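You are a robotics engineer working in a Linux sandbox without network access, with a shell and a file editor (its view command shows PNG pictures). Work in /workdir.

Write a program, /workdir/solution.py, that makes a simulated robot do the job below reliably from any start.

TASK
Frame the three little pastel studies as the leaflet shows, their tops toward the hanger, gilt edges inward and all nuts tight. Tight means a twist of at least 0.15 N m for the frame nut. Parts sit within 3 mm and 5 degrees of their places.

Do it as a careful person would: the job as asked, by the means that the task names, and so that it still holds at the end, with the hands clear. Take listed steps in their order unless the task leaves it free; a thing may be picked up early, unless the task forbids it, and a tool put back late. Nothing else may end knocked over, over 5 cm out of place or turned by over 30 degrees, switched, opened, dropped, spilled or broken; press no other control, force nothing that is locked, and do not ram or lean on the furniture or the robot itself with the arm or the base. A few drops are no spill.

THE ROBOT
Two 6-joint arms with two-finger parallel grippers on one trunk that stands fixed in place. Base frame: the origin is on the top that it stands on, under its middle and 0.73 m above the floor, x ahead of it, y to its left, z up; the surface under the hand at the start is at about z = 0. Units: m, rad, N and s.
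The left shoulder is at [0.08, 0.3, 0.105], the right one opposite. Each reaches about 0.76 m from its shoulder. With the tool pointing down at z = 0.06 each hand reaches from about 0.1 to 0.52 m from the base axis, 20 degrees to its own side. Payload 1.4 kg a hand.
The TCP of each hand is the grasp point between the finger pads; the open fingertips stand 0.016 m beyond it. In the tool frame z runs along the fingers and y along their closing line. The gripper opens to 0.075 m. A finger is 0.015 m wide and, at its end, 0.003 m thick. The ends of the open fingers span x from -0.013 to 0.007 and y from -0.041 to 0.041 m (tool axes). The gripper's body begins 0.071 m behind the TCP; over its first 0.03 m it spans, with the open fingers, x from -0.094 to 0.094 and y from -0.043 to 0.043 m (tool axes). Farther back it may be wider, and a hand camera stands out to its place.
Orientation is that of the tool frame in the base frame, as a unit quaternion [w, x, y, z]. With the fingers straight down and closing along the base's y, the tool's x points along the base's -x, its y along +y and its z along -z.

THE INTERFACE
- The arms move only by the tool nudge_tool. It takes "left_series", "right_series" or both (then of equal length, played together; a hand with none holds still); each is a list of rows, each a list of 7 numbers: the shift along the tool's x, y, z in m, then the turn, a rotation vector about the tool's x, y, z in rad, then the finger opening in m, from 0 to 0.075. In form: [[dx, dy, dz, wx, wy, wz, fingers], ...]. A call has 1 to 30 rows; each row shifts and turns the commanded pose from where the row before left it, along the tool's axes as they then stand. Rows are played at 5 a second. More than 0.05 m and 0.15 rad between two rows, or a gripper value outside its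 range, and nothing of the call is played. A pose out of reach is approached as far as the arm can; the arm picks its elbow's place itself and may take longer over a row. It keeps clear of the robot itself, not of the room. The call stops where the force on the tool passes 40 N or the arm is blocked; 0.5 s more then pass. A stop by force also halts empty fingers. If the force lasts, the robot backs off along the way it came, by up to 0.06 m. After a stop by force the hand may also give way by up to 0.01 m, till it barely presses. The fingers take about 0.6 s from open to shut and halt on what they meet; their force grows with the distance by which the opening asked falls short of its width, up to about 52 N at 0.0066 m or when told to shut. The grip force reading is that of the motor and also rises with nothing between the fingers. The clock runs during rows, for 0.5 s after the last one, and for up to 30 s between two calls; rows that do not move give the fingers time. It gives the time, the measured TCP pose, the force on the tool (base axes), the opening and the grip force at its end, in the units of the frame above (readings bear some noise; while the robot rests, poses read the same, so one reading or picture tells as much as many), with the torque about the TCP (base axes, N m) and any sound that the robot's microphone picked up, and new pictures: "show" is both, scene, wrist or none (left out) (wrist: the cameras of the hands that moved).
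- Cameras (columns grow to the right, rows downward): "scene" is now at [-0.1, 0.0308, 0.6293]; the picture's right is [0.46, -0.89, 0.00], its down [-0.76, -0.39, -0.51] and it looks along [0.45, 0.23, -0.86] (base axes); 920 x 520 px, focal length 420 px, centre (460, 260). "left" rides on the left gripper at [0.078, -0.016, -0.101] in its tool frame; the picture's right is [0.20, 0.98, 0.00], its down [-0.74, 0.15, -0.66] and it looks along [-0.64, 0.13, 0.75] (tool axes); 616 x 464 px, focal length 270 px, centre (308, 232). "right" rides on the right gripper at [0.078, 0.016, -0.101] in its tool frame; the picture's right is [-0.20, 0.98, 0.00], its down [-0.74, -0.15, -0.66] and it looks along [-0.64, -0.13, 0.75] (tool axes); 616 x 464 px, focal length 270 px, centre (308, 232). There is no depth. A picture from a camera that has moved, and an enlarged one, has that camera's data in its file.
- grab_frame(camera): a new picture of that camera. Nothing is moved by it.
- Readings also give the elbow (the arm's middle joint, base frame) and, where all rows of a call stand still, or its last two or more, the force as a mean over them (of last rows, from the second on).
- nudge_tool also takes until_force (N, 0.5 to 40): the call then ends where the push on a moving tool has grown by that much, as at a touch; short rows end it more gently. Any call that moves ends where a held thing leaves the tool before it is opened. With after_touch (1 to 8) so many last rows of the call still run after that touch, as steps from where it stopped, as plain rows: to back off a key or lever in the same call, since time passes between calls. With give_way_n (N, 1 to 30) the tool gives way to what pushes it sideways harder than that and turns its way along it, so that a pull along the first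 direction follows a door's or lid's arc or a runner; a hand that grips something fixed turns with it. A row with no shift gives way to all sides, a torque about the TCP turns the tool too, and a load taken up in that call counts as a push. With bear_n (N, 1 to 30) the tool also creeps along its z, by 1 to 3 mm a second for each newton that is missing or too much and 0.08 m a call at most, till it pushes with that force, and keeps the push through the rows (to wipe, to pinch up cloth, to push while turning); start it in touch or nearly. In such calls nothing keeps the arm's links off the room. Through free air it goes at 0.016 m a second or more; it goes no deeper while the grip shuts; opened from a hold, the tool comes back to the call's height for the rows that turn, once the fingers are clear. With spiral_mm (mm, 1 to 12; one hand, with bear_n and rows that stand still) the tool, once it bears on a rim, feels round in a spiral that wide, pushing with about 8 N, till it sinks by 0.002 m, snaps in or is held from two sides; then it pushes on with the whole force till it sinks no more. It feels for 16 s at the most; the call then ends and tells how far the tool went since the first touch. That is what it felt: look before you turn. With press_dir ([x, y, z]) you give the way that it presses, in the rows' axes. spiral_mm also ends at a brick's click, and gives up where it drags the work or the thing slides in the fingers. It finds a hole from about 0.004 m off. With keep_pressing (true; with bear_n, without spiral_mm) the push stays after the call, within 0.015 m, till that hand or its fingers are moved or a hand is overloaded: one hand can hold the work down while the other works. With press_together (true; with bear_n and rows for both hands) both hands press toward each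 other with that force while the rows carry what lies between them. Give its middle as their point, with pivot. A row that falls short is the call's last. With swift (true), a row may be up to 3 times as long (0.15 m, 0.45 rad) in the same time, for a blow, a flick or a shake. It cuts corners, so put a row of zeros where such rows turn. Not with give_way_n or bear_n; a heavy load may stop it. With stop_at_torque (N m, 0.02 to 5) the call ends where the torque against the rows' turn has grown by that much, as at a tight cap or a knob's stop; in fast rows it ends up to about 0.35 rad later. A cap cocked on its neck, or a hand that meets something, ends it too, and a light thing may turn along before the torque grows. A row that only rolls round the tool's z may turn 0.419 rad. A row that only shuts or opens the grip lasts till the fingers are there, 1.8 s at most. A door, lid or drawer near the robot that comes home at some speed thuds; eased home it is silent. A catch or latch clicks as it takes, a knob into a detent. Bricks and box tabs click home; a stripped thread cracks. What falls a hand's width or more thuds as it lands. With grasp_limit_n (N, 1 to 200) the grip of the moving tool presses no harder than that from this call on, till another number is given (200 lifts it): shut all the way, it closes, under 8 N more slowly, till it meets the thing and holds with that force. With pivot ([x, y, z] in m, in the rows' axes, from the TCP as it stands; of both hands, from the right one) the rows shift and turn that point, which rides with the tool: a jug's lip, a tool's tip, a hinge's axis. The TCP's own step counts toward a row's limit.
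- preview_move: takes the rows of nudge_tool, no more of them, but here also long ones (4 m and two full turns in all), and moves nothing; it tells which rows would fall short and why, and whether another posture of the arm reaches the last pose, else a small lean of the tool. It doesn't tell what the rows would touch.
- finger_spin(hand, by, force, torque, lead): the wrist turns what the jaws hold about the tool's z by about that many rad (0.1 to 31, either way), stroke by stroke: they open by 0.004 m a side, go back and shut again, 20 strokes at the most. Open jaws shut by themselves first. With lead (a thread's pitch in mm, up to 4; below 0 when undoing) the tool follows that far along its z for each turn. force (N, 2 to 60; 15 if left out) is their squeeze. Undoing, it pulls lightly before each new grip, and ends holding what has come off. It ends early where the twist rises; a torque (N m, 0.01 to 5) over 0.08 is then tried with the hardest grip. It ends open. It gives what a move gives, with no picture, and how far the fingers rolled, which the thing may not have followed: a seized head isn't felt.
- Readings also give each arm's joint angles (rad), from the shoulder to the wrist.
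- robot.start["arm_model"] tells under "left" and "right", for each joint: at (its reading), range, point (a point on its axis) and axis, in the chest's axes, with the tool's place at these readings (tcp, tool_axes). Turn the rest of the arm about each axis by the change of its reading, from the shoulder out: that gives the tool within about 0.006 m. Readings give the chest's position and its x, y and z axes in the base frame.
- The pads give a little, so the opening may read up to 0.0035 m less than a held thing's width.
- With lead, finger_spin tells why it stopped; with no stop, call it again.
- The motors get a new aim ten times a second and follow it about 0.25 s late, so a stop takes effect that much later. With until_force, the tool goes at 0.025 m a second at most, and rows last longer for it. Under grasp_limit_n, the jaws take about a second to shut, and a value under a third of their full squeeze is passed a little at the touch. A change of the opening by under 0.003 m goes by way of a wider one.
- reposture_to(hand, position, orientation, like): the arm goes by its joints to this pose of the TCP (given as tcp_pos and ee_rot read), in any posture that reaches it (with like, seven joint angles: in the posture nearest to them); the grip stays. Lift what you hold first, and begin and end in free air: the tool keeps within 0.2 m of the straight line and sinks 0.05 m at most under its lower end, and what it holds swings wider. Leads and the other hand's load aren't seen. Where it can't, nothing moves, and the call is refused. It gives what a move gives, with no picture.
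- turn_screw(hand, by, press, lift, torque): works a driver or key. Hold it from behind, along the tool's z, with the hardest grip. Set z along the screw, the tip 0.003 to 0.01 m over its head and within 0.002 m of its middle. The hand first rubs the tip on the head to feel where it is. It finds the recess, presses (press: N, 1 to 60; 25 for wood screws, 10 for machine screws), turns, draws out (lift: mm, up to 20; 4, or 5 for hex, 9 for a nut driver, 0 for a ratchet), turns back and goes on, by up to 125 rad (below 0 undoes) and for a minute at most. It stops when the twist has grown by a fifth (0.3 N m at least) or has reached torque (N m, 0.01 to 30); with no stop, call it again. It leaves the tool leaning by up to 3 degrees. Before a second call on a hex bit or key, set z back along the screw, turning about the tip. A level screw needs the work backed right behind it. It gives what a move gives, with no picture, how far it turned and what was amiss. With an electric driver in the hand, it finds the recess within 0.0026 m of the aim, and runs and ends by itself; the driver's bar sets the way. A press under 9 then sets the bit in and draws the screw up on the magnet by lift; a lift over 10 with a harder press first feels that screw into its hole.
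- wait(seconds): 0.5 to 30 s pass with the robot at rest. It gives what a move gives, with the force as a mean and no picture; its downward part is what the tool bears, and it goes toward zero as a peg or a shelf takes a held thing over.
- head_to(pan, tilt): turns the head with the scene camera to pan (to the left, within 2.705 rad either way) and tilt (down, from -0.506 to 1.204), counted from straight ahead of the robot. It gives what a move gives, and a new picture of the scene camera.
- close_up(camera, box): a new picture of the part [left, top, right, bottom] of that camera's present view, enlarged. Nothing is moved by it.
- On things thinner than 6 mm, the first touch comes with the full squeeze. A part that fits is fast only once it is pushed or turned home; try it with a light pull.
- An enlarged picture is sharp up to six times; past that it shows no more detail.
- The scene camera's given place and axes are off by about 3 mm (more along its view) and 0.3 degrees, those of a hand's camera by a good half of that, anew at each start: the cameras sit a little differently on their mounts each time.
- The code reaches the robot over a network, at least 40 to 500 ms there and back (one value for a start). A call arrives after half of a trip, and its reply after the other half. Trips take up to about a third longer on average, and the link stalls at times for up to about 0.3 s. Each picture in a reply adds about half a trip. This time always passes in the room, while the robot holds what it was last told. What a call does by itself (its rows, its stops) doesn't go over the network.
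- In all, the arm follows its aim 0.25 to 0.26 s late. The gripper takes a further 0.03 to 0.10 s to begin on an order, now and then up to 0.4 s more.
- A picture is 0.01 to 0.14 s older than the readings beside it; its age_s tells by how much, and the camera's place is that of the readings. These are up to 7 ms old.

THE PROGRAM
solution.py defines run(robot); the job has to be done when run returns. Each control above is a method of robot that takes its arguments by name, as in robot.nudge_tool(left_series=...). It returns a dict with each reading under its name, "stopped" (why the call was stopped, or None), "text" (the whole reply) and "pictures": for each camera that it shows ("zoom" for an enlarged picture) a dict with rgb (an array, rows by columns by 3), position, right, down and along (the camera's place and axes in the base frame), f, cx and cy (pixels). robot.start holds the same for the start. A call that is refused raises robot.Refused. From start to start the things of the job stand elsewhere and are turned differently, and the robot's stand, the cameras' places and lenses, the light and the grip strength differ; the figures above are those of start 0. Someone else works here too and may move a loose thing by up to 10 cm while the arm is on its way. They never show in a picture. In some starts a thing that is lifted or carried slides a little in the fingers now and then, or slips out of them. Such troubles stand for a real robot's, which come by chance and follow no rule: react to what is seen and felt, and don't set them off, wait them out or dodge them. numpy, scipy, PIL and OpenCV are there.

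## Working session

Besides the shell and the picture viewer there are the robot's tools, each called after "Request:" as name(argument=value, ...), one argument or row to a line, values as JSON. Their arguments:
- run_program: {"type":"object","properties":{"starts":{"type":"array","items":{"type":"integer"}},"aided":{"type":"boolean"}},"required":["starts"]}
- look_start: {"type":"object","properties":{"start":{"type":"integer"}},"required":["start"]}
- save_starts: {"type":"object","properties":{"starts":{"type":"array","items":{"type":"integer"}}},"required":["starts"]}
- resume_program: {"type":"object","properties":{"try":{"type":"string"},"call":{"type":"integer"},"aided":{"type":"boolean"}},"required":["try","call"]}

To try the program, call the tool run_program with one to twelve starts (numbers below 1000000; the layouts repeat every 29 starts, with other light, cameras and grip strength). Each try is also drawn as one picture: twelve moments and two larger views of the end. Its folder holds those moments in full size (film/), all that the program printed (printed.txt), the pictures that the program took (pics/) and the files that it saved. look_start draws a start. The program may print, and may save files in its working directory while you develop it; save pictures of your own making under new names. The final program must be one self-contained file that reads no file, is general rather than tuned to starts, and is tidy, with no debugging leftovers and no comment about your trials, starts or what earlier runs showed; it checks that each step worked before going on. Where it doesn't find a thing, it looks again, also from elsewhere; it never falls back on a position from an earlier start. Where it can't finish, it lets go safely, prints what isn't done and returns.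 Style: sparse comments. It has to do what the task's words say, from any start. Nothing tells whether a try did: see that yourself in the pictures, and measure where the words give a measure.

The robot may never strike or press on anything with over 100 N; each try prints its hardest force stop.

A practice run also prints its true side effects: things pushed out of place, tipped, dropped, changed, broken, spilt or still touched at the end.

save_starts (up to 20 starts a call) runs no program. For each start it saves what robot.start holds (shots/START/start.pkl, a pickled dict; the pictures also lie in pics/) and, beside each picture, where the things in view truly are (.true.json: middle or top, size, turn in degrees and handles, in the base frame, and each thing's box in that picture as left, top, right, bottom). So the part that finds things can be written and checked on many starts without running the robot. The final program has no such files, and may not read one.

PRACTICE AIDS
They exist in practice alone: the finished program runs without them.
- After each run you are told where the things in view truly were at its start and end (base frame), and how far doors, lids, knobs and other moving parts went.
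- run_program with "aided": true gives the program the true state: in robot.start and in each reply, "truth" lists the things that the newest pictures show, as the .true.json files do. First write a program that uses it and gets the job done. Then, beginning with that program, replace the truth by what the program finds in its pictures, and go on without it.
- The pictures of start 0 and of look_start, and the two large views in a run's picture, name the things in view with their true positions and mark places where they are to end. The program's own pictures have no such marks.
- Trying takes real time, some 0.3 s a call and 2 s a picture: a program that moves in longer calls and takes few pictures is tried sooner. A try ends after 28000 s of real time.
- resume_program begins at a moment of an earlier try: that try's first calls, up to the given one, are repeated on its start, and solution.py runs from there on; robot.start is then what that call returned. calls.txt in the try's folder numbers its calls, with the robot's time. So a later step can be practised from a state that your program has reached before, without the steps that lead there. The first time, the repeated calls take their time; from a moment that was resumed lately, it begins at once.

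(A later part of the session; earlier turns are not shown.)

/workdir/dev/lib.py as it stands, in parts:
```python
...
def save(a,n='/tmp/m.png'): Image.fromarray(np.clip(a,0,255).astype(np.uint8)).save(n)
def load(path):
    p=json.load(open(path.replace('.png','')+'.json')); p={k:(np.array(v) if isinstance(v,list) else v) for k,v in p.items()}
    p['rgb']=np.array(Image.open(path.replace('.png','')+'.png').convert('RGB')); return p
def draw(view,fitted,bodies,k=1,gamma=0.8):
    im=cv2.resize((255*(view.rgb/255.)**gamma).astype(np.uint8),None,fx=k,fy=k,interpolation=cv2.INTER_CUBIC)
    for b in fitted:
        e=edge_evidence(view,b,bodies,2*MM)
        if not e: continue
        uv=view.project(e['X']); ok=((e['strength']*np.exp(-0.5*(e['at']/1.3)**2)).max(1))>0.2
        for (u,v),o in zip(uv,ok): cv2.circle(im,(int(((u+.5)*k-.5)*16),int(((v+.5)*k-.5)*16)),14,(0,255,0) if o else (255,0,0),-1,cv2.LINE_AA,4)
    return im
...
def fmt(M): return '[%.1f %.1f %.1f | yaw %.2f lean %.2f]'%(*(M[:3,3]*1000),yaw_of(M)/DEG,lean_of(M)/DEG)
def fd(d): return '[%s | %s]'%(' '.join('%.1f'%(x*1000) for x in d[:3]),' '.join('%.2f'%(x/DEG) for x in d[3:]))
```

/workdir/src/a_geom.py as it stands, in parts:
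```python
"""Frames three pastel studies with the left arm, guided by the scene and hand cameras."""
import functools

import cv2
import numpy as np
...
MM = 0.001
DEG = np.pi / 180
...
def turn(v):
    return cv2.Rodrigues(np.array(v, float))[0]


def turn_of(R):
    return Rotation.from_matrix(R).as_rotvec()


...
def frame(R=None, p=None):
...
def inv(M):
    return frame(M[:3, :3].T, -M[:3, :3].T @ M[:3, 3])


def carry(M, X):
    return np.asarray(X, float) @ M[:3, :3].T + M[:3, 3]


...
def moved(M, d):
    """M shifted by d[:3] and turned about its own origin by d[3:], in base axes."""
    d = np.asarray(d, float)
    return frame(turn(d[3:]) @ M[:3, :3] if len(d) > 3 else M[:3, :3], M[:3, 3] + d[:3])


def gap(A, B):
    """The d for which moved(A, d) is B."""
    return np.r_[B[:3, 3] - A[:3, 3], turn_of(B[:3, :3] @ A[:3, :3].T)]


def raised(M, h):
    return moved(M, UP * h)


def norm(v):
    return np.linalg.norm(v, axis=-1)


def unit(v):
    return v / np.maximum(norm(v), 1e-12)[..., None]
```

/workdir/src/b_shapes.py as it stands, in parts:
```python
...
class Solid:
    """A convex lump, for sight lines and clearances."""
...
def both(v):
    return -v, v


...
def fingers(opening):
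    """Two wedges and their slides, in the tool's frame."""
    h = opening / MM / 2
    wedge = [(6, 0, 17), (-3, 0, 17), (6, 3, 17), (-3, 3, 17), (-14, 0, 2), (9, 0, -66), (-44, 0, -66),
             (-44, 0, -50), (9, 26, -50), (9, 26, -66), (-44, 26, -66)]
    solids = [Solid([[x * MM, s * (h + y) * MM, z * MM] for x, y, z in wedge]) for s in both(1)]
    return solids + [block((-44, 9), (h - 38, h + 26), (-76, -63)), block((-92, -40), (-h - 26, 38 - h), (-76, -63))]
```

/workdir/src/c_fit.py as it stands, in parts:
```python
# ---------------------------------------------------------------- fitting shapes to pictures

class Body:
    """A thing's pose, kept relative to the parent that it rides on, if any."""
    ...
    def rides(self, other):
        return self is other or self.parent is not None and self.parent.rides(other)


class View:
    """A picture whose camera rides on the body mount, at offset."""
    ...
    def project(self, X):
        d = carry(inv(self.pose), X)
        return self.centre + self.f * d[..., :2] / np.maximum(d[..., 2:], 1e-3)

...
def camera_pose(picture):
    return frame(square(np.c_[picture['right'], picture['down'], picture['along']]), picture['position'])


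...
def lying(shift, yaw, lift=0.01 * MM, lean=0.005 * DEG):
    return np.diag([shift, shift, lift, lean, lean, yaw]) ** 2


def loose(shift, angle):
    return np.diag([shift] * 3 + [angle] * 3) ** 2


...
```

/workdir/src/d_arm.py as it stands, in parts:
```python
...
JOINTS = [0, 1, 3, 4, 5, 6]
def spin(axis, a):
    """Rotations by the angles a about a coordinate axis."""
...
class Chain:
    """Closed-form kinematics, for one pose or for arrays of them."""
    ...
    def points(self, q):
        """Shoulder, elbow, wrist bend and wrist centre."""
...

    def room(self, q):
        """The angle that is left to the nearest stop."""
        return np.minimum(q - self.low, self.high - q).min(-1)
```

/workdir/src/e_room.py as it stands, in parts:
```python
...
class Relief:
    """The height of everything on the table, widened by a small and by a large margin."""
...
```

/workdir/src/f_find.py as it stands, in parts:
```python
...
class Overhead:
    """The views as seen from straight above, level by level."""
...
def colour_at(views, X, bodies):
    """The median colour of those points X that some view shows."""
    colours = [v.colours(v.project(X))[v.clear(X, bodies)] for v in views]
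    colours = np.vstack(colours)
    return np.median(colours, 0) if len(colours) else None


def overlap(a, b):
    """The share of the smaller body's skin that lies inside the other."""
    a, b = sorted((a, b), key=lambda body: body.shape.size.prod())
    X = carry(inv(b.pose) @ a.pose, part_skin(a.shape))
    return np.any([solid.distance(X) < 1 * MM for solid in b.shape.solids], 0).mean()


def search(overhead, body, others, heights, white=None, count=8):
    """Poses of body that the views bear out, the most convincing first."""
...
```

```bash
cd /workdir; cat > src/g_hand.py <<'E'
# ---------------------------------------------------------------- knowing and moving the hand

class Trouble(Exception):
    pass


def gaps(A, B):
    """gap for arrays of poses that differ little."""
    R = B[..., :3, :3] @ np.swapaxes(A[..., :3, :3], -1, -2)
    skew = (R - np.swapaxes(R, -1, -2))[..., [2, 0, 1], [1, 2, 0]] / 2
    return np.concatenate([B[..., :3, 3] - A[..., :3, 3], skew], -1)


class Calibration:
    """Learns where the hand truly is from its camera: joint offsets, a shift, and the camera's seat."""
    SIGMA = np.r_[np.array([1, 1.5, 1.5, 3.5, 3, 3]) * DEG, [20 * MM] * 3, [1.5 * MM] * 3, [0.2 * DEG] * 3]

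    def __init__(self, chain, q):
        self.chain, self.x = chain, np.zeros(15)
        self.looks, self.miss = [], np.zeros(6)
        self.learn(q, chain.pose(q), loose(2.5 * MM, 30 * DEG))

    def model(self, x, q):
        M = self.chain.pose(q + x[:6])
        M[..., :3, 3] += x[6:9]
        return M @ frame(turn(x[12:]), x[9:12])

    def slopes(self, q):
        M = self.model(self.x, q)
        return np.stack([gaps(M, self.model(self.x + step, q)) for step in np.eye(15) * 1e-5], -1) / 1e-5

    def learn(self, q, pose, cov):
        self.looks.append((q, pose, np.linalg.inv(cov + loose(0.6 * MM, 0.15 * DEG))))
        qs, poses, weights = (np.array(column) for column in zip(*self.looks))
        crowd = np.exp(-norm(qs[:, None] - qs) ** 2 / 0.01).sum(1)
        for _ in range(4):
            J, miss = self.slopes(qs), gaps(self.model(self.x, qs), poses)
            surprise = np.einsum('ni,nij,nj->n', miss, weights, miss)
            W = weights / (crowd * np.sqrt(1 + surprise / 12))[:, None, None]
            self.cov = np.linalg.inv(np.einsum('nia,nij,njb->ab', J, W, J, optimize=True) + np.diag(self.SIGMA ** -2))
            self.x = self.x + self.cov @ (np.einsum('nia,nij,nj->a', J, W, miss, optimize=True) - self.x / self.SIGMA ** 2)
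        self.miss = gap(self.model(self.x, q), pose)

    def near_miss(self, q):
        """What the model missed at the last look, as far as it still holds at q."""
        return self.miss * np.exp(-norm(q - self.looks[-1][0]) ** 2 / 0.5)

    def pose(self, q):
        return moved(self.model(self.x, q), self.near_miss(q))

    def doubt(self, q):
        J = self.slopes(q)
        return 2 * J @ self.cov @ J.T + loose(1.5 * MM, 0.4 * DEG)

    def solve(self, M):
        M = M @ inv(frame(turn(self.x[12:]), self.x[9:12]))
        M[..., :3, 3] -= self.x[6:9]
        q, _ = self.chain.joints(M)
        q = q - self.x[:6]
        return q, np.minimum(self.chain.joints(M)[1], self.chain.stretch(q))

    def joints(self, M):
        return self.solve(moved(M, -self.near_miss(self.solve(M)[0])))[0]

    def ease(self, M):
        """For poses M: 1 well within reach, 0 at its limit, below 0 beyond."""
        q, stretch = self.solve(M)
        room = np.minimum(self.chain.room(q), self.chain.room(q + self.x[:6]))
        return np.minimum(np.minimum((room - 2.5 * DEG) / (12 * DEG), (stretch - 4 * MM) / (25 * MM)), 1)


class Hand:
    """The left arm. Its poses are true ones; q are joint angles as the motors read them."""

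    def __init__(self, robot):
        self.robot, self.chain = robot, Chain(robot.start)
        self.body, self.opening, self.trim = Body(None, np.eye(4), 'hand'), 75 * MM, np.zeros(6)
        self.note(robot.start)
        self.calibration = Calibration(self.chain, self.q)
        self.aim, self.body.pose = self.q, self.chain.pose(self.q)
        self.lens = inv(self.body.pose) @ camera_pose(robot.start['pictures']['left'])

    @property
    def pose(self):
        return self.body.pose

    def note(self, reply):
        read = self.chain.pose(np.array(reply['left_joint angles'])[JOINTS])
        read[:3, 3] = reply['left_tcp_pos']
        self.q = self.chain.joints(read)[0]
        self.width, self.force = reply['left_grip_width'], np.array(reply['left_force'])
        self.torque = np.array(reply['left_ft_torque'])

    def update(self, reply):
        self.note(reply)
        self.body.pose = self.calibration.pose(self.q)
        return reply

    def play(self, path, opening=None, step=35 * MM, still=0, **options):
        """Commands the joint angles of path one after the other; returns why it stopped, if it did."""
        if opening is not None:
            self.opening = float(np.clip(opening, 0, 75 * MM))
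        aims = [self.aim]
        for q in path:
            line = self.chain.pose(np.linspace(aims[-1], q, 9))
            d = gaps(line[:-1], line[1:])
            count = int(8 * max(norm(d[:, :3]).max() / step, norm(d[:, 3:]).max() / 0.125)) + 1
            aims += list(np.linspace(aims[-1], q, count + 1)[1:])
        aims += aims[-1:] * still
        poses = self.chain.pose(np.array(aims))
        steps = [inv(a) @ b for a, b in zip(poses, poses[1:])]
        rows = [[*map(float, M[:3, 3]), *map(float, turn_of(M[:3, :3])), self.opening] for M in steps]
        for k in range(0, len(rows), 30):
            reply = self.update(self.robot.nudge_tool(left_series=rows[k:k + 30], **options))
            self.aim = aims[min(k + 30, len(rows))]
            if reply['stopped'] or 'out of reach' in reply['text']:
                self.aim = self.q
                return reply['stopped'] or 'out of reach'

    def go(self, poses, opening=None, **options):
        """Through true poses; a stop is trouble."""
        stop = self.play([self.calibration.joints(M) + self.trim for M in poses], opening, **options)
        if stop:
            raise Trouble(f'the arm stopped: {stop}')

    def line(self, goal, opening=None, start=None, **options):
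        start = self.pose if start is None else start
        d = gap(start, goal)
        count = int(max(norm(d[:3]) / (15 * MM), norm(d[3:]) / 0.1)) + 1
        self.go([moved(start, d * (k + 1) / count) for k in range(count)], opening, **options)

    def grip(self, opening, **options):
        self.play([], opening, still=1, **options)

    def settle(self, goal, marks, tolerance, rise=8 * MM):
        """Brings the points marks (in the hand) to where goal has them.

        Each joint comes from the same side every time, so that its friction and play repeat."""
        q = self.calibration.joints(goal)
        lead = self.calibration.joints(raised(goal, rise)) - q + np.array([0.5, 0, 0, 0, 1, 1]) * DEG
        for attempt in range(5):
            stop = self.play([q + self.trim + lead, q + self.trim], step=6 * MM)
            if stop:
                raise Trouble(f'the arm stopped: {stop}')
            miss = norm(carry(self.pose, marks) - carry(goal, marks)).max()
            if miss < tolerance:
                break
            self.trim = np.clip(self.trim + (q - self.q) * (1 if attempt < 2 else 0.6), -3 * DEG, 3 * DEG)
        return miss

    def lumps(self):
        """What of the arm may stand in a camera's way."""
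        centres = self.chain.points(self.q + self.calibration.x[:6])
        ball = np.vstack([np.eye(3), -np.eye(3), unit(np.array(list(itertools.product(both(1), repeat=3)), float))])
        links = [Solid(np.vstack([a + ra * ball, b + rb * ball])) for a, b, ra, rb in
                 zip(centres, centres[1:], (0.05, 0.065, 0.05), (0.065, 0.05, 0.05))]
        return [(self.body, fingers(self.width) + [PALM, LENS, STRUT, WRIST], 6 * MM), (Body(None, np.eye(4)), links, 0.01)]
E
python3 - <<'E'
s=open('/workdir/src/d_arm.py').read()
s=s.replace('''    def room(self, q):''','''    def stretch(self, q):
        elbow = np.maximum(q[..., 2] + self.bend, 0)
        return self.upper + self.fore - np.sqrt(self.upper ** 2 + self.fore ** 2 + 2 * self.upper * self.fore * np.cos(elbow))

    def room(self, q):''')
open('/workdir/src/d_arm.py','w').write(s)
s=open('/workdir/src/g_hand.py').read()
s=s.replace('''        q, _ = self.chain.joints(M)
        q = q - self.x[:6]
        return q, np.minimum(self.chain.joints(M)[1], self.chain.stretch(q))''','''        q, stretch = self.chain.joints(M)
        return q - self.x[:6], np.minimum(stretch, self.chain.stretch(q - self.x[:6]))''')
open('/workdir/src/g_hand.py','w').write(s)
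s=open('/workdir/src/a_geom.py').read()
s=s.replace("import functools\n","import functools\nimport itertools\n")
open('/workdir/src/a_geom.py','w').write(s)
E
cat > src/h_bench.py <<'E'
# ---------------------------------------------------------------- keeping track of the table

KIT = [(BACK, '')] + [(shape, '') for shape in (LONG_SPACER, LONG_MOULDING, SHORT_MOULDING, SHORT_SPACER) for _ in range(2)]
KIT += [(STUDY, name) for name in PAINTINGS] + [(GLAZING, '')] + [(NUT, '')] * 4
HEAD_VIEWS = [(0.25, 0.85), (0.1, 0.75), (0.45, 0.95)]
WHITE_SPOTS = np.array([[x, y, BOARD] for x in (-108, -37, 37, 108) for y in range(-50, 51, 10)]) * MM


class Bench:
    """Where everything is, as the head's and the hand's camera tell."""

    def __init__(self, robot):
        self.robot, self.hand = robot, Hand(robot)
        self.parts = [Body(shape, None, name) for shape, name in KIT]
        self.back, self.leaflet, self.rest = self.parts[0], Body(LEAFLET, None), Body(REST, None)
        self.head, self.wide, self.white, self.held = None, None, None, None

    def known(self, without=()):
        return [b for b in self.parts + [self.leaflet, self.rest] if b.local is not None and b not in without]

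    def relief(self, *without):
        return Relief([b for b in self.known() if not any(b.rides(w) for w in without if w)], self.hand.chain.foot)

    def turn_head(self, pan, tilt):
        picture = self.robot.head_to(pan=pan, tilt=tilt)['pictures']['scene']
        self.head = Body(None, camera_pose(picture), 'head')
        self.wide = View(picture, self.head)

    def zoom(self, X, margin=12 * MM):
        """An enlarged picture of the points X by the head's camera."""
        uv = self.wide.project(np.vstack([X + margin * d for d in np.vstack([np.eye(3), -np.eye(3)])]))
        size = np.array(self.wide.rgb.shape[1::-1])
        half = size / 2 * np.clip((np.ptp(uv, axis=0) / size).max(), 1 / 6, 1)
        centre = np.clip((uv.min(0) + uv.max(0)) / 2, half, size - half)
        reply = self.robot.close_up(camera='scene', box=[int(v) for v in np.r_[centre - half, centre + half]])
        return View(reply['pictures']['zoom'], self.head, blockers=self.hand.lumps())

    def wrist_view(self, picture=None):
        picture = picture or self.robot.grab_frame(camera='left')['pictures']['left']
        hand = self.hand
        return View(picture, hand.body, hand.lens, [(hand.body, fingers(hand.width) + [PALM], 3 * MM)])

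    def tiles(self):
        (near, far), sides = TABLE
        cuts = np.linspace(near + 0.04, far - 0.02, 4)
        return [self.zoom(np.array([[x, y * 0.85, 0.02] for x in ends for y in sides])) for ends in zip(cuts, cuts[1:])]

    def find(self, views, wanted):
        """Searches the whole table for the bodies wanted; returns those that it doesn't find."""
        for b in wanted:
            b.parent = b.local = None
        overhead = Overhead(views, [b for b in [self.leaflet] if b.local is not None])
        for (shape, name), group in itertools.groupby(wanted, lambda b: (b.shape, b.name)):
            group = list(group)
            if shape is STUDY and self.white is None:
                continue
            height = MAT + REST.size[2] * (shape is GLAZING)
            for trial in search(overhead, group[0], self.known([self.rest]), [height], self.white, 6 + 2 * len(group)):
                if group and all(overlap(trial, b) < 0.3 for b in self.known([self.rest])):
                    group.pop(0).pose = trial.pose
            if shape is BACK and not group:
                self.white = colour_at(views, carry(self.back.pose, WHITE_SPOTS), [])
        return [b for b in wanted if b.local is None]

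    def first_survey(self):
        start_q, start_view = self.hand.q, self.wrist_view(self.robot.start['pictures']['left'])
        self.hand.play([np.r_[-1.0, start_q[1:]]])
        for pan, tilt in HEAD_VIEWS:
            self.turn_head(pan, tilt)
            views = self.tiles()
            missing = self.find([self.wide], [self.leaflet]) + self.find(views, self.parts)
            if not missing:
                break
        else:
            raise Trouble('not found: ' + ', '.join(b.name for b in missing))
        for b in self.parts:
            b.local[2, 3] = MAT + REST.size[2] * (b.shape is GLAZING)
        priors = {b: lying(6 * MM, 2 * DEG) for b in self.parts}
        fit(views, self.parts, self.known(), {self.head: loose(4 * MM, 0.35 * DEG), **priors}, 5 * MM)
        fit([self.wide], [self.leaflet], [self.leaflet], {self.leaflet: lying(6 * MM, 1 * DEG)}, 12 * MM, 200)
        self.rest.pose = raised(next(b for b in self.parts if b.shape is GLAZING).pose, -REST.size[2])
        q, self.hand.q = self.hand.q, start_q
        self.look(views=[start_view])
        self.hand.q = q
        self.hand.body.pose = self.hand.calibration.pose(q)

    def look(self, free=None, views=None):
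        """Fits the hand, and the bodies in free {body: covariance}, to a picture by the hand's camera."""
        hand, free = self.hand, free or {}
        views = views or [self.wrist_view()]
        parts = [b for b in self.known() if b in self.parts]
        doubt = hand.calibration.doubt(hand.q)
        hand.body.pose = hand.calibration.pose(hand.q)
        reach = np.clip(3 * np.sqrt(doubt[:3, :3].trace() / 3 + doubt[3:, 3:].trace() * 0.003), 6 * MM, 35 * MM)
        cov = fit(views, parts, self.known(), {hand.body: doubt, **free}, reach, int(reach / MM) ** 2 * 5)
        still = [b for b in parts if not b.rides(hand.body)]
        seen = sum(b.seen for b in still)
        support = sum(b.support * b.seen for b in still) / max(seen, 1e-6)
        if support > 0.65 and seen > 25:
            hand.calibration.learn(hand.q, hand.pose, cov[:6, :6])
        hand.body.pose = hand.calibration.pose(hand.q)
        return support, cov
E
cat > dev/dbg.py <<'E'
"""dev hooks: logging, overlays, checkpoints"""
import lib
from lib import *
import os, copyreg
LOG=open('log.txt','w')
def log(*a): print(*a,file=LOG,flush=True)
lib.log=log
class Spy:
    def __init__(s,robot): s.r=robot; s.start=robot.start; s.Refused=robot.Refused; s.n=0; s.truth=robot.start.get('truth'); s.last=None; s.pics=0
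    def __getattr__(s,name):
        def call(**kw):
            r=getattr(s.r,name)(**kw); s.n+=1; s.last=r; s.pics+=len(r.get('pictures') or {})
            if r.get('truth'): s.truth=r['truth']
            extra=[l for l in r['text'].split('\n') if l.strip() and not l.startswith(('left_','right_','clock','chest','head','left joints','right joints'))]
            if name not in('grab_frame','close_up') and (r['stopped'] or extra): log('   #%d'%s.n,name,'stopped=',r['stopped'],' / '.join(extra)[:400])
            return r
        return call
SPY=[None]
_fit=lib.fit
def fit2(views,fitted,bodies,priors,reach,tries=0):
    before={b:b.local.copy() for b in priors}
    cov=_fit(views,fitted,bodies,priors,reach,tries)
    if sys._getframe(1).f_code.co_name=='search': return cov
    n=SPY[0].n
    log(' fit#%d %s reach %.0f'%(n,sys._getframe(1).f_code.co_name,reach*1e3),' '.join('%s:%.2f/%d'%(b.name[:1]+b.name.split()[-1][:3],b.support,b.seen) for b in fitted if b.seen>8))
    if len(priors)<6:
        for k,b in enumerate(priors):
            log('     ',b.name,'moved',fd(gap(b.pose@inv(b.local)@before[b],b.pose)),'sd',fd(np.sqrt(np.diag(cov))[6*k:6*k+6]),fmt(b.pose))
    for k,v in enumerate(views):
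        Image.fromarray(draw(v,fitted,bodies,1.5 if v.rgb.shape[1]<700 else 1)).save('f%03d_%d.jpg'%(n,k),quality=88)
    return cov
import sys
lib.fit=fit2
SHAPES={s.name:s for s in (BACK,STUDY,GLAZING,NUT,LEAFLET,REST,LONG_SPACER,SHORT_SPACER,LONG_MOULDING,SHORT_MOULDING)}
class P(pickle.Pickler):
    def persistent_id(s,o):
        if isinstance(o,Shape): return o.name
        if isinstance(o,Spy): return 'robot'
def checkpoint(job,tag):
    P(open('ck_%03d.pkl'%SPY[0].n,'wb')).dump(job); log('CHECKPOINT',SPY[0].n,tag,'t=%.0f'%(SPY[0].last or {}).get('clock',0),'pics',SPY[0].pics)
def restore(path,robot):
    class U(pickle.Unpickler):
        def persistent_load(s,i): return robot if i=='robot' else SHAPES[i]
    robot.n=int(path.split('ck_')[1][:-4])
    return U(open(path,'rb')).load()
def begin(robot):
    SPY[0]=Spy(robot); return SPY[0]
E
cat > solution.py <<'E'
import sys; sys.path.insert(0,'/workdir/dev')
from dbg import *
def run(robot):
    robot=begin(robot); b=Bench(robot); h=b.hand
    t0=time.time()
    b.first_survey(); log('survey',time.time()-t0)
    for p in b.parts: log(p.name,fmt(p.pose))
    DOWN=np.diag([-1.,1,-1])
    for yaw,pitch,X in [(0,0,[0.36,0.2,0.125]),(90,0,[0.42,0.22,0.115]),(-90,0,[0.3,0.17,0.115]),(0,25,[0.52,0.22,0.115]),(90,0,[0.42,0.22,0.11])]:
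        M=frame(spin(2,yaw*DEG)@spin(1,-pitch*DEG)@DOWN,X)
        log('ease',h.calibration.ease(M))
        h.go([M]); b.look(); log('cal',(h.calibration.x[:6]/DEG).round(1),(h.calibration.x[6:12]/MM).round(1),fd(h.calibration.miss))
    checkpoint(b,'cal')
    q0=h.aim.copy()
    for j in range(6):
        out=[]
        for d in [2,0.3,0,-0.2,-0.4,-0.2,0,0.2,0.4,0.6]:
            q=q0.copy(); q[j]+=d*DEG; h.play([q]); out.append('%.1f>%.2f'%(d,(h.q[j]-q0[j])/DEG))
        log('J',j+1,' '.join(out))
    marks=np.array([[0.125,0,0],[-0.125,0,0]])
    _play=h.play
    def play(*a,**k):
        r=_play(*a,**k); log('    ',fd(gap(G,h.pose)),'trim',(h.trim/DEG).round(2)); return r
    h.play=play
    for d in [[0,0,0],[0.001,0,0],[0,0.001,0],[-0.02,0.01,0.0]]:
        G=moved(M,d); log('settle',h.settle(G,marks,0.3*MM)); b.look()
    log('real',time.time()-t0)
E
```

```text
(no output)
```

Request:
run_program(
  starts=[6,5],
  aided=true,
)

```text
start 6: the program ran to its end; ended at 111 s after 99 calls; force stops 0; side effects: none; picture: runs/009_start6/film.png
truly, at the start (base frame, m): frame back middle [0.519, 0.138, 0.039], turned 178.0 degrees; little hill study middle [0.412, 0.295, 0.017], turned 178.0 degrees; little birch study middle [0.568, 0.289, 0.017], turned 178.0 degrees; little pear study middle [0.49, 0.292, 0.017], turned 178.0 degrees; long spacer middle [0.755, 0.298, 0.018], turned 178.0 degrees; short spacer middle [0.224, 0.08, 0.018], turned -92.0 degrees; long moulding middle [0.339, 0.141, 0.016], turned -92.0 degrees; short moulding middle [0.231, 0.25, 0.016], turned -92.0 degrees; long spacer middle [0.753, 0.25, 0.018], turned 178.0 degrees; short spacer middle [0.169, 0.082, 0.018], turned -92.0 degrees; long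 moulding middle [0.283, 0.143, 0.016], turned -92.0 degrees; short moulding middle [0.176, 0.252, 0.016], turned -92.0 degrees; glazing sheet middle [0.765, 0.025, 0.036], turned -92.0 degrees; frame nut middle [0.766, 0.2, 0.016], turned 178.0 degrees; frame nut middle [0.706, 0.202, 0.016], turned 178.0 degrees; frame nut middle [0.345, 0.316, 0.016], turned 178.0 degrees
truly, at the end (base frame, m): frame back middle [0.519, 0.138, 0.039], turned 178.0 degrees; little hill study middle [0.412, 0.295, 0.017], turned 178.0 degrees; little birch study middle [0.568, 0.289, 0.017], turned 178.0 degrees; little pear study middle [0.49, 0.292, 0.017], turned 178.0 degrees; long spacer middle [0.755, 0.298, 0.018], turned 178.0 degrees; short spacer middle [0.224, 0.08, 0.018], turned -92.0 degrees; long moulding middle [0.339, 0.141, 0.016], turned -92.0 degrees; short moulding middle [0.231, 0.25, 0.016], turned -92.0 degrees; long spacer middle [0.753, 0.25, 0.018], turned 178.0 degrees; short spacer middle [0.169, 0.082, 0.018], turned -92.0 degrees; long moulding middle [0.283, 0.143, 0.016], turned -92.0 degrees; short moulding middle [0.176, 0.252, 0.016], turned -92.0 degrees; glazing sheet middle [0.765, 0.025, 0.036], turned -92.0 degrees; frame nut middle [0.766, 0.2, 0.016], turned 178.0 degrees; frame nut middle [0.706, 0.202, 0.016], turned 178.0 degrees; frame nut middle [0.345, 0.316, 0.016], turned 178.0 degrees

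start 5: the program ran to its end; ended at 123 s after 99 calls; force stops 0; side effects: none; picture: runs/009_start5/film.png
truly, at the start (base frame, m): frame back middle [0.503, 0.122, 0.039], turned 178.0 degrees; little hill study middle [0.395, 0.279, 0.017], turned 178.0 degrees; little birch study middle [0.551, 0.273, 0.017], turned 178.0 degrees; little pear study middle [0.473, 0.276, 0.017], turned 178.0 degrees; long spacer middle [0.739, 0.283, 0.018], turned 178.0 degrees; short spacer middle [0.208, 0.064, 0.018], turned -92.0 degrees; long moulding middle [0.323, 0.124, 0.016], turned -92.0 degrees; short moulding middle [0.215, 0.233, 0.016], turned -92.0 degrees; long spacer middle [0.737, 0.235, 0.018], turned 178.0 degrees; short spacer middle [0.153, 0.066, 0.018], turned -92.0 degrees; long moulding middle [0.267, 0.126, 0.016], turned -92.0 degrees; short moulding middle [0.16, 0.235, 0.016], turned -92.0 degrees; glazing sheet middle [0.749, 0.009, 0.036], turned -92.0 degrees; frame nut middle [0.75, 0.184, 0.016], turned 178.0 degrees; frame nut middle [0.69, 0.186, 0.016], turned 178.0 degrees; frame nut middle [0.329, 0.299, 0.016], turned 178.0 degrees
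truly, at the end (base frame, m): frame back middle [0.503, 0.122, 0.039], turned 178.0 degrees; little hill study middle [0.395, 0.279, 0.017], turned 178.0 degrees; little birch study middle [0.551, 0.273, 0.017], turned 178.0 degrees; little pear study middle [0.473, 0.276, 0.017], turned 178.0 degrees; long spacer middle [0.739, 0.283, 0.018], turned 178.0 degrees; short spacer middle [0.208, 0.064, 0.018], turned -92.0 degrees; long moulding middle [0.323, 0.124, 0.016], turned -92.0 degrees; short moulding middle [0.215, 0.233, 0.016], turned -92.0 degrees; long spacer middle [0.737, 0.235, 0.018], turned 178.0 degrees; short spacer middle [0.153, 0.066, 0.018], turned -92.0 degrees; long moulding middle [0.267, 0.126, 0.016], turned -92.0 degrees; short moulding middle [0.16, 0.235, 0.016], turned -92.0 degrees; glazing sheet middle [0.749, 0.009, 0.036], turned -92.0 degrees; frame nut middle [0.75, 0.184, 0.016], turned 178.0 degrees; frame nut middle [0.69, 0.186, 0.016], turned 178.0 degrees; frame nut middle [0.329, 0.299, 0.016], turned 178.0 degrees
```

```bash
cd /workdir; cut -c1-210 runs/009_start6/log.txt; grep -E "^J|^cal|settle|real|trim|glaz" runs/009_start5/log.txt | cut -c1-200
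```

```text
 fit#5 first_survey reach 5 bbac:0.95/608 lspa:1.00/147 lspa:1.00/143 lmou:0.98/430 lmou:0.97/473 smou:0.92/220 smou:0.89/144 sspa:1.00/72 sspa:1.00/70 hhil:0.95/98 bbir:0.94/151 ppea:0.94/135 ggla:1.00/73 nnut
 fit#5 first_survey reach 12 llea:1.00/34
      leaflet moved [1.3 -0.1 0.0 | 0.00 -0.00 -0.07] sd [0.7 0.4 0.0 | 0.00 0.00 0.13] [456.6 -0.9 11.3 | yaw -1.96 lean 0.00]
 fit#5 look reach 25 bbac:0.80/123 lmou:0.91/124 hhil:0.99/62 bbir:0.95/50 ppea:0.94/51 nnut:0.92/31
      hand moved [0.8 6.2 1.4 | -0.80 8.11 1.91] sd [0.2 0.2 0.3 | 0.07 0.11 0.04] [399.9 302.5 104.4 | yaw 14.07 lean 171.17]
survey 22.51693034172058
back [520.3 154.2 9.0 | yaw -2.20 lean 0.00]
long spacer [754.2 255.5 9.0 | yaw 177.77 lean 0.00]
long spacer [756.0 303.5 9.0 | yaw 177.76 lean 0.00]
long moulding [283.9 148.3 9.0 | yaw -92.16 lean 0.00]
long moulding [340.0 146.1 9.0 | yaw -92.13 lean 0.00]
short moulding [231.7 255.5 9.0 | yaw -92.11 lean 0.00]
short moulding [176.7 257.7 9.0 | yaw -92.17 lean 0.00]
short spacer [170.5 87.5 9.0 | yaw 87.85 lean 0.00]
short spacer [225.5 85.4 9.0 | yaw 87.83 lean 0.00]
hill [413.1 300.7 9.0 | yaw -2.16 lean 0.00]
birch [569.0 294.7 9.0 | yaw -2.13 lean 0.00]
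pear [491.0 297.4 9.0 | yaw -2.08 lean 0.00]
glazing [765.6 29.6 35.0 | yaw 87.83 lean 0.00]
nut [290.5 323.4 9.0 | yaw -0.00 lean 0.00]
nut [346.5 321.0 9.0 | yaw 0.00 lean 0.00]
nut [708.3 207.4 9.0 | yaw -0.00 lean 0.00]
nut [766.8 204.5 9.0 | yaw 0.00 lean 0.00]
ease 0.812265888710577
 fit#7 look reach 10 bbac:0.88/149 lmou:0.92/127 lmou:0.96/246 hhil:0.96/51 bbir:0.99/20 ppea:0.99/24 ggla:0.73/9 nnut:0.93/31 nnut:0.92/24
      hand moved [0.3 3.3 -1.6 | 0.10 0.66 0.05] sd [0.1 0.2 0.1 | 0.08 0.05 0.03] [357.9 201.6 123.1 | yaw -9.54 lean 178.85]
cal [-0.3  0.1  1.4  7.1 -1.1  1.5] [35.7  8.5 -1.4 -0.1  0.1  0.1] [0.1 0.2 -0.0 | -0.00 0.15 0.02]
ease 0.8989399400109862
 fit#9 look reach 9 bbac:0.95/127 lspa:1.00/20 lspa:1.00/25 lmou:0.96/161 lmou:1.00/139 smou:0.81/132 smou:0.76/125 hhil:0.97/58 bbir:0.96/56 ppea:0.90/42 nnut:0.99/13
      hand moved [-2.0 -2.2 0.7 | 0.23 -0.30 -0.26] sd [0.1 0.2 0.1 | 0.07 0.03 0.03] [417.9 217.2 116.3 | yaw -111.00 lean 179.71]
cal [-0.3  0.1  1.4  7.  -0.9  1.4] [35.4  6.4 -1.1 -0.1  1.8  0. ] [-0.2 -0.2 0.4 | 0.08 -0.06 -0.15]
ease 1.0
 fit#11 look reach 8 bbac:0.88/183 lmou:0.92/162 lmou:0.97/171 smou:0.93/70 smou:0.86/59 sspa:1.00/39 sspa:1.00/10 hhil:0.88/26 ppea:0.83/8 ggla:0.79/10
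      hand moved [-0.4 0.4 -1.2 | -0.05 0.26 0.08] sd [0.1 0.1 0.1 | 0.07 0.04 0.03] [299.9 170.4 112.9 | yaw 69.93 lean 179.68]
cal [-0.3 -0.1  1.4  7.3 -1.   1.5] [36.6  6.4 -2.6 -0.3  1.6  0. ] [-0.1 -0.1 -0.6 | -0.00 0.11 0.05]
ease 1.0
 fit#13 look reach 6 bbac:0.88/168 lspa:0.95/41 lspa:0.92/28 bbir:0.96/69 ppea:0.93/73 ggla:0.81/23 nnut:0.73/10 nnut:0.80/9
      hand moved [-1.7 0.7 0.7 | 0.42 0.25 -0.30] sd [0.1 0.2 0.1 | 0.06 0.06 0.05] [515.4 219.5 114.6 | yaw 0.37 lean 155.24]
cal [-0.6 -0.4  1.3  7.7 -1.   1. ] [36.7  4.4 -5.6 -0.3  1.1 -1.4] [-0.7 -0.0 0.6 | 0.20 0.19 -0.27]
ease 0.9252790020043717
 fit#15 look reach 6 bbac:0.94/123 lspa:1.00/12 lspa:1.00/23 lmou:0.94/160 lmou:1.00/133 smou:0.79/138 smou:0.76/122 hhil:0.96/59 bbir:0.95/55 ppea:0.92/42 nnut:0.98/10
      hand moved [0.8 -0.5 -0.1 | 0.11 -0.24 -0.05] sd [0.1 0.1 0.1 | 0.07 0.03 0.03] [421.4 219.7 106.2 | yaw 107.85 lean 179.59]
cal [-0.6 -0.3  1.1  7.8 -0.9  1. ] [36.6  4.4 -6.6 -0.2  1.  -1.4] [0.5 -0.5 0.0 | 0.10 -0.20 -0.06]
CHECKPOINT 15 cal t=0 pics 9
J 1 2.0>1.80 0.3>0.59 0.0>0.21 -0.2>0.02 -0.4>-0.31 -0.2>-0.32 0.0>0.02 0.2>0.18 0.4>0.42 0.6>0.65
J 2 2.0>1.37 0.3>0.60 0.0>-0.09 -0.2>-0.03 -0.4>-0.12 -0.2>-0.07 0.0>-0.05 0.2>-0.16 0.4>-0.17 0.6>0.36
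J 3 2.0>2.69 0.3>0.78 0.0>0.60 -0.2>0.48 -0.4>0.27 -0.2>0.14 0.0>0.62 0.2>0.51 0.4>1.18 0.6>1.24
J 4 2.0>1.14 0.3>0.43 0.0>0.14 -0.2>-0.14 -0.4>-0.23 -0.2>-0.27 0.0>-0.26 0.2>-0.22 0.4>-0.18 0.6>0.10
J 5 2.0>1.64 0.3>0.43 0.0>0.27 -0.2>0.26 -0.4>0.02 -0.2>0.04 0.0>0.04 0.2>0.16 0.4>0.16 0.6>0.44
J 6 2.0>1.61 0.3>0.53 0.0>0.15 -0.2>0.23 -0.4>-0.06 -0.2>-0.06 0.0>0.03 0.2>0.03 0.4>0.52 0.6>0.48
     [-0.4 -0.2 1.4 | 0.30 0.08 0.04] trim [0. 0. 0. 0. 0. 0.]
     [-0.2 -0.9 -2.4 | -0.02 -0.11 -0.07] trim [-0.2  -0.02  0.38 -0.48 -0.29 -0.24]
     [1.0 -0.1 1.7 | -0.02 -0.17 0.10] trim [-0.35  0.07 -0.28  0.21 -0.28 -0.32]
     [-0.9 1.0 -1.2 | -0.39 0.16 -0.01] trim [-0.34  0.06 -0.03  0.08 -0.28 -0.37]
     [-1.2 0.4 -1.0 | 0.17 0.03 0.16] trim [-0.12  0.12 -0.31  0.23 -0.04 -0.15]
settle 0.001704005817035306
 fit#81 look reach 6 bbac:0.94/121 lspa:1.00/22 lmou:0.94/158 lmou:0.98/136 smou:0.79/135 smou:0.76/123 hhil:0.98/60 bbir:0.97/60 ppea:0.90/36 nnut:0.99/13
      hand moved [-0.4 0.6 0.2 | 0.11 0.15 0.14] sd [0.1 0.1 0.1 | 0.07 0.03 0.03] [418.4 221.1 109.3 | yaw 154.34 lean 179.66]
     [2.0 -0.5 1.0 | -0.20 -0.45 -0.11] trim [-0.14  0.26 -0.6   0.34 -0.14 -0.26]
     [-0.7 0.1 -0.0 | 0.03 0.50 0.12] trim [-0.11  0.24 -0.37  0.61  0.01 -0.12]
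     [0.1 0.3 -1.9 | 0.23 0.13 0.12] trim [-0.09 -0.05 -0.02  0.05  0.04 -0.23]
     [-0.4 0.0 -0.6 | -0.01 0.16 -0.11] trim [-0.13 -0.14 -0.15  0.17 -0.09 -0.34]
     [-1.3 0.3 0.4 | -0.12 0.29 -0.05] trim [-0.12 -0.19 -0.17  0.15 -0.07 -0.27]
settle 0.0015365309885071008
 fit#87 look reach 6 bbac:0.95/122 lspa:1.00/12 lspa:1.00/22 lmou:0.95/162 lmou:1.00/135 smou:0.79/135 smou:0.76/123 hhil:0.96/59 bbir:0.96/57 ppea:0.91/42 nnut:1.00/13
      hand moved [0.1 0.1 -0.3 | 0.07 -0.02 0.04] sd [0.1 0.1 0.1 | 0.07 0.03 0.03] [419.8 220.5 110.1 | yaw -72.25 lean 179.73]
     [-0.2 -0.2 -0.3 | 0.07 0.19 -0.13] trim [-0.06 -0.17 -0.15 -0.04  0.01 -0.18]
     [0.6 -0.4 0.3 | -0.16 -0.30 0.10] trim [-0.12 -0.35 -0.01 -0.22 -0.03 -0.12]
     [-0.6 0.5 -0.6 | 0.18 0.07 0.22] trim [-0.12 -0.19 -0.15  0.08  0.1  -0.21]
     [-0.4 0.3 0.9 | 0.31 -0.24 -0.01] trim [-0.12 -0.13 -0.29  0.12 -0.   -0.35]
     [0.5 -1.0 2.0 | -0.28 -0.28 -0.13] trim [-0.2   0.04 -0.35  0.12 -0.21 -0.42]
settle 0.0027803688592123194
 fit#93 look reach 6 bbac:0.95/124 lspa:1.00/19 lspa:1.00/24 lmou:0.96/162 lmou:1.00/135 smou:0.80/136 smou:0.76/123 hhil:0.96/59 bbir:0.97/57 ppea:0.92/42 nnut:0.99/11
      hand moved [0.1 0.5 0.6 | -0.05 -0.05 0.13] sd [0.1 0.1 0.1 | 0.07 0.03 0.03] [420.6 220.5 112.6 | yaw -178.60 lean 179.53]
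     [0.5 1.1 -3.3 | 0.11 0.08 0.05] trim [-0.23  0.13 -0.22  0.09 -0.06 -0.37]
     [-0.2 -0.0 2.3 | -0.11 0.21 -0.06] trim [-0.07 -0.05 -0.73  0.7  -0.16 -0.27]
     [0.5 -1.2 0.3 | 0.11 0.02 0.23] trim [-0.01 -0.18 -0.09 -0.02 -0.04 -0.15]
     [-0.4 -0.6 -0.0 | 0.23 -0.11 0.05] trim [-0.18 -0.25  0.06 -0.11 -0.1  -0.45]
     [-0.5 0.4 -0.7 | -0.02 -0.20 0.05] trim [-0.33 -0.16 -0.02 -0.07 -0.24 -0.64]
settle 0.0010227861808676769
 fit#99 look reach 6 bbac:0.93/102 lmou:0.99/148 lmou:0.92/135 smou:0.81/138 smou:0.76/129 hhil:0.95/53 bbir:0.96/72 ppea:0.98/33 nnut:0.97/17
      hand moved [0.1 -0.3 0.1 | -0.03 0.09 -0.16] sd [0.1 0.1 0.1 | 0.08 0.03 0.03] [399.6 230.2 109.5 | yaw -138.19 lean 179.88]
real 145.5683274269104
glazing [752.4 9.2 35.0 | yaw 88.09 lean 0.00]
cal [ 0.5 -0.5  0.1  0.2  2.3  1.7] [ 4.5 -5.1 -1.9 -0.  -0.  -0. ] [-0.1 0.0 -0.0 | 0.11 -0.02 0.08]
cal [ 0.6 -0.2 -0.   0.3  2.6  1.8] [ 5.  -3.6 -0.9  0.5 -1.5 -0. ] [0.1 0.0 -0.1 | 0.17 0.01 -0.13]
cal [ 0.9 -0.3  0.4 -0.1  2.5  2.2] [ 5.  -1.5  0.6  0.5 -1.6 -0. ] [-0.2 0.1 0.1 | -0.04 -0.11 0.23]
cal [ 1.  -0.2 -0.2  0.4  2.5  2.2] [ 4.8 -0.9 -2.8  0.5 -1.6 -1.1] [-0.5 0.1 0.1 | -0.04 0.09 -0.16]
cal [ 1.  -0.2 -0.3  0.5  2.5  2.2] [ 4.8 -0.9 -3.3  0.6 -1.7 -1.1] [0.3 -0.1 -0.0 | 0.29 -0.09 -0.12]
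J 1 2.0>1.97 0.3>0.25 0.0>0.05 -0.2>-0.11 -0.4>-0.33 -0.2>-0.33 0.0>-0.13 0.2>-0.01 0.4>0.18 0.6>0.44
J 2 2.0>1.47 0.3>0.99 0.0>0.78 -0.2>0.45 -0.4>0.61 -0.2>0.44 0.0>0.48 0.2>0.50 0.4>0.35 0.6>0.36
J 3 2.0>2.29 0.3>0.75 0.0>0.29 -0.2>-0.48 -0.4>-0.38 -0.2>-0.27 0.0>0.30 0.2>0.39 0.4>0.76 0.6>0.79
J 4 2.0>1.50 0.3>0.34 0.0>0.21 -0.2>0.26 -0.4>0.09 -0.2>0.15 0.0>0.14 0.2>0.15 0.4>0.04 0.6>0.04
J 5 2.0>1.82 0.3>0.61 0.0>0.33 -0.2>0.33 -0.4>0.10 -0.2>0.10 0.0>0.10 0.2>0.21 0.4>0.21 0.6>0.50
J 6 2.0>1.54 0.3>0.53 0.0>0.25 -0.2>-0.14 -0.4>-0.40 -0.2>-0.40 0.0>-0.23 0.2>0.03 0.4>0.03 0.6>0.21
     [-0.8 0.8 -0.1 | 0.04 0.30 -0.07] trim [0. 0. 0. 0. 0. 0.]
     [0.3 0.4 -1.5 | 0.15 0.24 -0.02] trim [ 0.12 -0.11  0.13 -0.32 -0.01  0.19]
     [0.3 -0.1 0.7 | 0.00 -0.15 -0.02] trim [ 0.13 -0.4   0.21 -0.36 -0.14  0.22]
     [-0.3 -0.2 -0.4 | -0.05 -0.03 0.21] trim [ 0.12 -0.37  0.25 -0.35 -0.15  0.22]
     [-1.0 -0.6 1.1 | 0.25 -0.00 0.16] trim [ 0.11 -0.29  0.09 -0.25 -0.13  0.08]
settle 0.0021963075477958055
     [0.1 -0.3 3.8 | 0.10 -0.51 -0.24] trim [-0.03 -0.17  0.1  -0.39 -0.27 -0.15]
     [-0.5 0.5 -1.0 | -0.13 0.08 0.10] trim [-0.14  0.23  0.46 -0.65 -0.42 -0.02]
     [0.5 0.6 -0.6 | -0.10 -0.14 0.16] trim [-0.01  0.29  0.13 -0.45 -0.28  0.01]
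     [0.5 -0.6 0.7 | 0.16 0.12 -0.07] trim [ 0.07  0.33 -0.01 -0.26 -0.23 -0.  ]
     [0.5 0.3 -0.6 | -0.08 0.08 0.16] trim [-0.03  0.16  0.33 -0.51 -0.31 -0.06]
settle 0.001027406532254448
     [-0.6 -0.5 -2.4 | 0.04 0.51 -0.47] trim [ 0.03  0.06  0.37 -0.49 -0.26 -0.1 ]
     [0.8 0.6 1.4 | -0.08 -0.18 0.39] trim [-0.05 -0.38  0.4  -0.6  -0.26  0.3 ]
     [-0.3 0.4 1.4 | 0.09 -0.25 -0.01] trim [ 0.07 -0.31  0.61 -0.7  -0.2   0.03]
     [-0.0 0.3 0.2 | 0.09 -0.25 0.04] trim [ 0.08 -0.14  0.58 -0.69 -0.26  0.04]
     [0.0 0.0 -0.4 | -0.29 0.02 -0.01] trim [ 0.07  0.01  0.42 -0.54 -0.33  0.01]
settle 0.0009966903518750388
     [-0.1 0.7 -0.5 | 0.11 0.32 0.16] trim [ 0.15  0.01  0.34 -0.45 -0.16  0.1 ]
     [0.0 -0.5 1.4 | -0.04 -0.25 -0.18] trim [ 0.23 -0.24  0.55 -0.74 -0.24  0.01]
     [1.0 -0.2 1.4 | -0.21 -0.23 -0.24] trim [ 0.15 -0.04  0.61 -0.75 -0.22  0.11]
     [-0.6 -0.0 -1.6 | 0.22 0.20 0.11] trim [ 0.2  -0.06  0.79 -0.77 -0.1   0.31]
     [-0.9 -0.5 -1.9 | -0.01 0.16 0.16] trim [ 0.14 -0.1   0.65 -0.71 -0.22  0.18]
settle 0.002379363047737334
real 155.49751257896423
```

```bash
cd /workdir; cat > solution.py <<'E'
import sys; sys.path.insert(0,'/workdir/dev')
from dbg import *
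def run(robot):
    robot=begin(robot); b=restore('/workdir/runs/009_start6/ck_015.pkl',robot); h=b.hand
    t0=time.time(); log(list(robot.start))
    C=h.chain.pose(h.aim); J=lambda M:h.chain.joints(M)[0]
    def err(): return gap(h.chain.pose(h.aim),h.chain.pose(h.q))
    def show(tag,E):
        E=np.array(E); log(tag,'mean',fd(E.mean(0)),'sd',fd(E.std(0)))
    E=[]
    for k in range(5): h.play([],still=2); E.append(err()); log(fd(E[-1]),((h.q-h.aim)/DEG).round(2))
    for k in range(2): h.update(robot.wait(seconds=2)); log('wait',fd(err()))
    for step in (6,1.5,0.5):
        E=[]
        for k in range(6):
            h.play([J(raised(C,8*MM))]); h.play([J(C)],step=step*MM); E.append(err()); log('  ',fd(E[-1]),((h.q-h.aim)/DEG).round(2))
        show('step %.1f'%step,E)
    E=[]
    for k in range(10): h.play([J(raised(C,-(k+1)*MM))]); E.append(err()); log('  ',fd(E[-1]),((h.q-h.aim)/DEG).round(2))
    show('1mm calls',E)
    log('real',time.time()-t0)
E
```

```text
(no output)
```

Request:
resume_program(
  try="009_start6",
  call=15,
)

```text
start 6: the program ran to its end; ended at 108 s after 53 calls; force stops 0; side effects: none; picture: runs/010_start6/film.png
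truly, at the start (base frame, m): frame back middle [0.519, 0.138, 0.039], turned 178.0 degrees; little hill study middle [0.412, 0.295, 0.017], turned 178.0 degrees; little birch study middle [0.568, 0.289, 0.017], turned 178.0 degrees; little pear study middle [0.49, 0.292, 0.017], turned 178.0 degrees; long spacer middle [0.755, 0.298, 0.018], turned 178.0 degrees; short spacer middle [0.224, 0.08, 0.018], turned -92.0 degrees; long moulding middle [0.339, 0.141, 0.016], turned -92.0 degrees; short moulding middle [0.231, 0.25, 0.016], turned -92.0 degrees; long spacer middle [0.753, 0.25, 0.018], turned 178.0 degrees; short spacer middle [0.169, 0.082, 0.018], turned -92.0 degrees; long moulding middle [0.283, 0.143, 0.016], turned -92.0 degrees; short moulding middle [0.176, 0.252, 0.016], turned -92.0 degrees; glazing sheet middle [0.765, 0.025, 0.036], turned -92.0 degrees; frame nut middle [0.766, 0.2, 0.016], turned 178.0 degrees; frame nut middle [0.706, 0.202, 0.016], turned 178.0 degrees; frame nut middle [0.345, 0.316, 0.016], turned 178.0 degrees
truly, at the end (base frame, m): frame back middle [0.519, 0.138, 0.039], turned 178.0 degrees; little hill study middle [0.412, 0.295, 0.017], turned 178.0 degrees; little birch study middle [0.568, 0.289, 0.017], turned 178.0 degrees; little pear study middle [0.49, 0.292, 0.017], turned 178.0 degrees; long spacer middle [0.755, 0.298, 0.018], turned 178.0 degrees; short spacer middle [0.224, 0.08, 0.018], turned -92.0 degrees; long moulding middle [0.339, 0.141, 0.016], turned -92.0 degrees; short moulding middle [0.231, 0.25, 0.016], turned -92.0 degrees; long spacer middle [0.753, 0.25, 0.018], turned 178.0 degrees; short spacer middle [0.169, 0.082, 0.018], turned -92.0 degrees; long moulding middle [0.283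, 0.143, 0.016], turned -92.0 degrees; short moulding middle [0.176, 0.252, 0.016], turned -92.0 degrees; glazing sheet middle [0.765, 0.025, 0.036], turned -92.0 degrees; frame nut middle [0.766, 0.2, 0.016], turned 178.0 degrees; frame nut middle [0.706, 0.202, 0.016], turned 178.0 degrees; frame nut middle [0.345, 0.316, 0.016], turned 178.0 degrees
```

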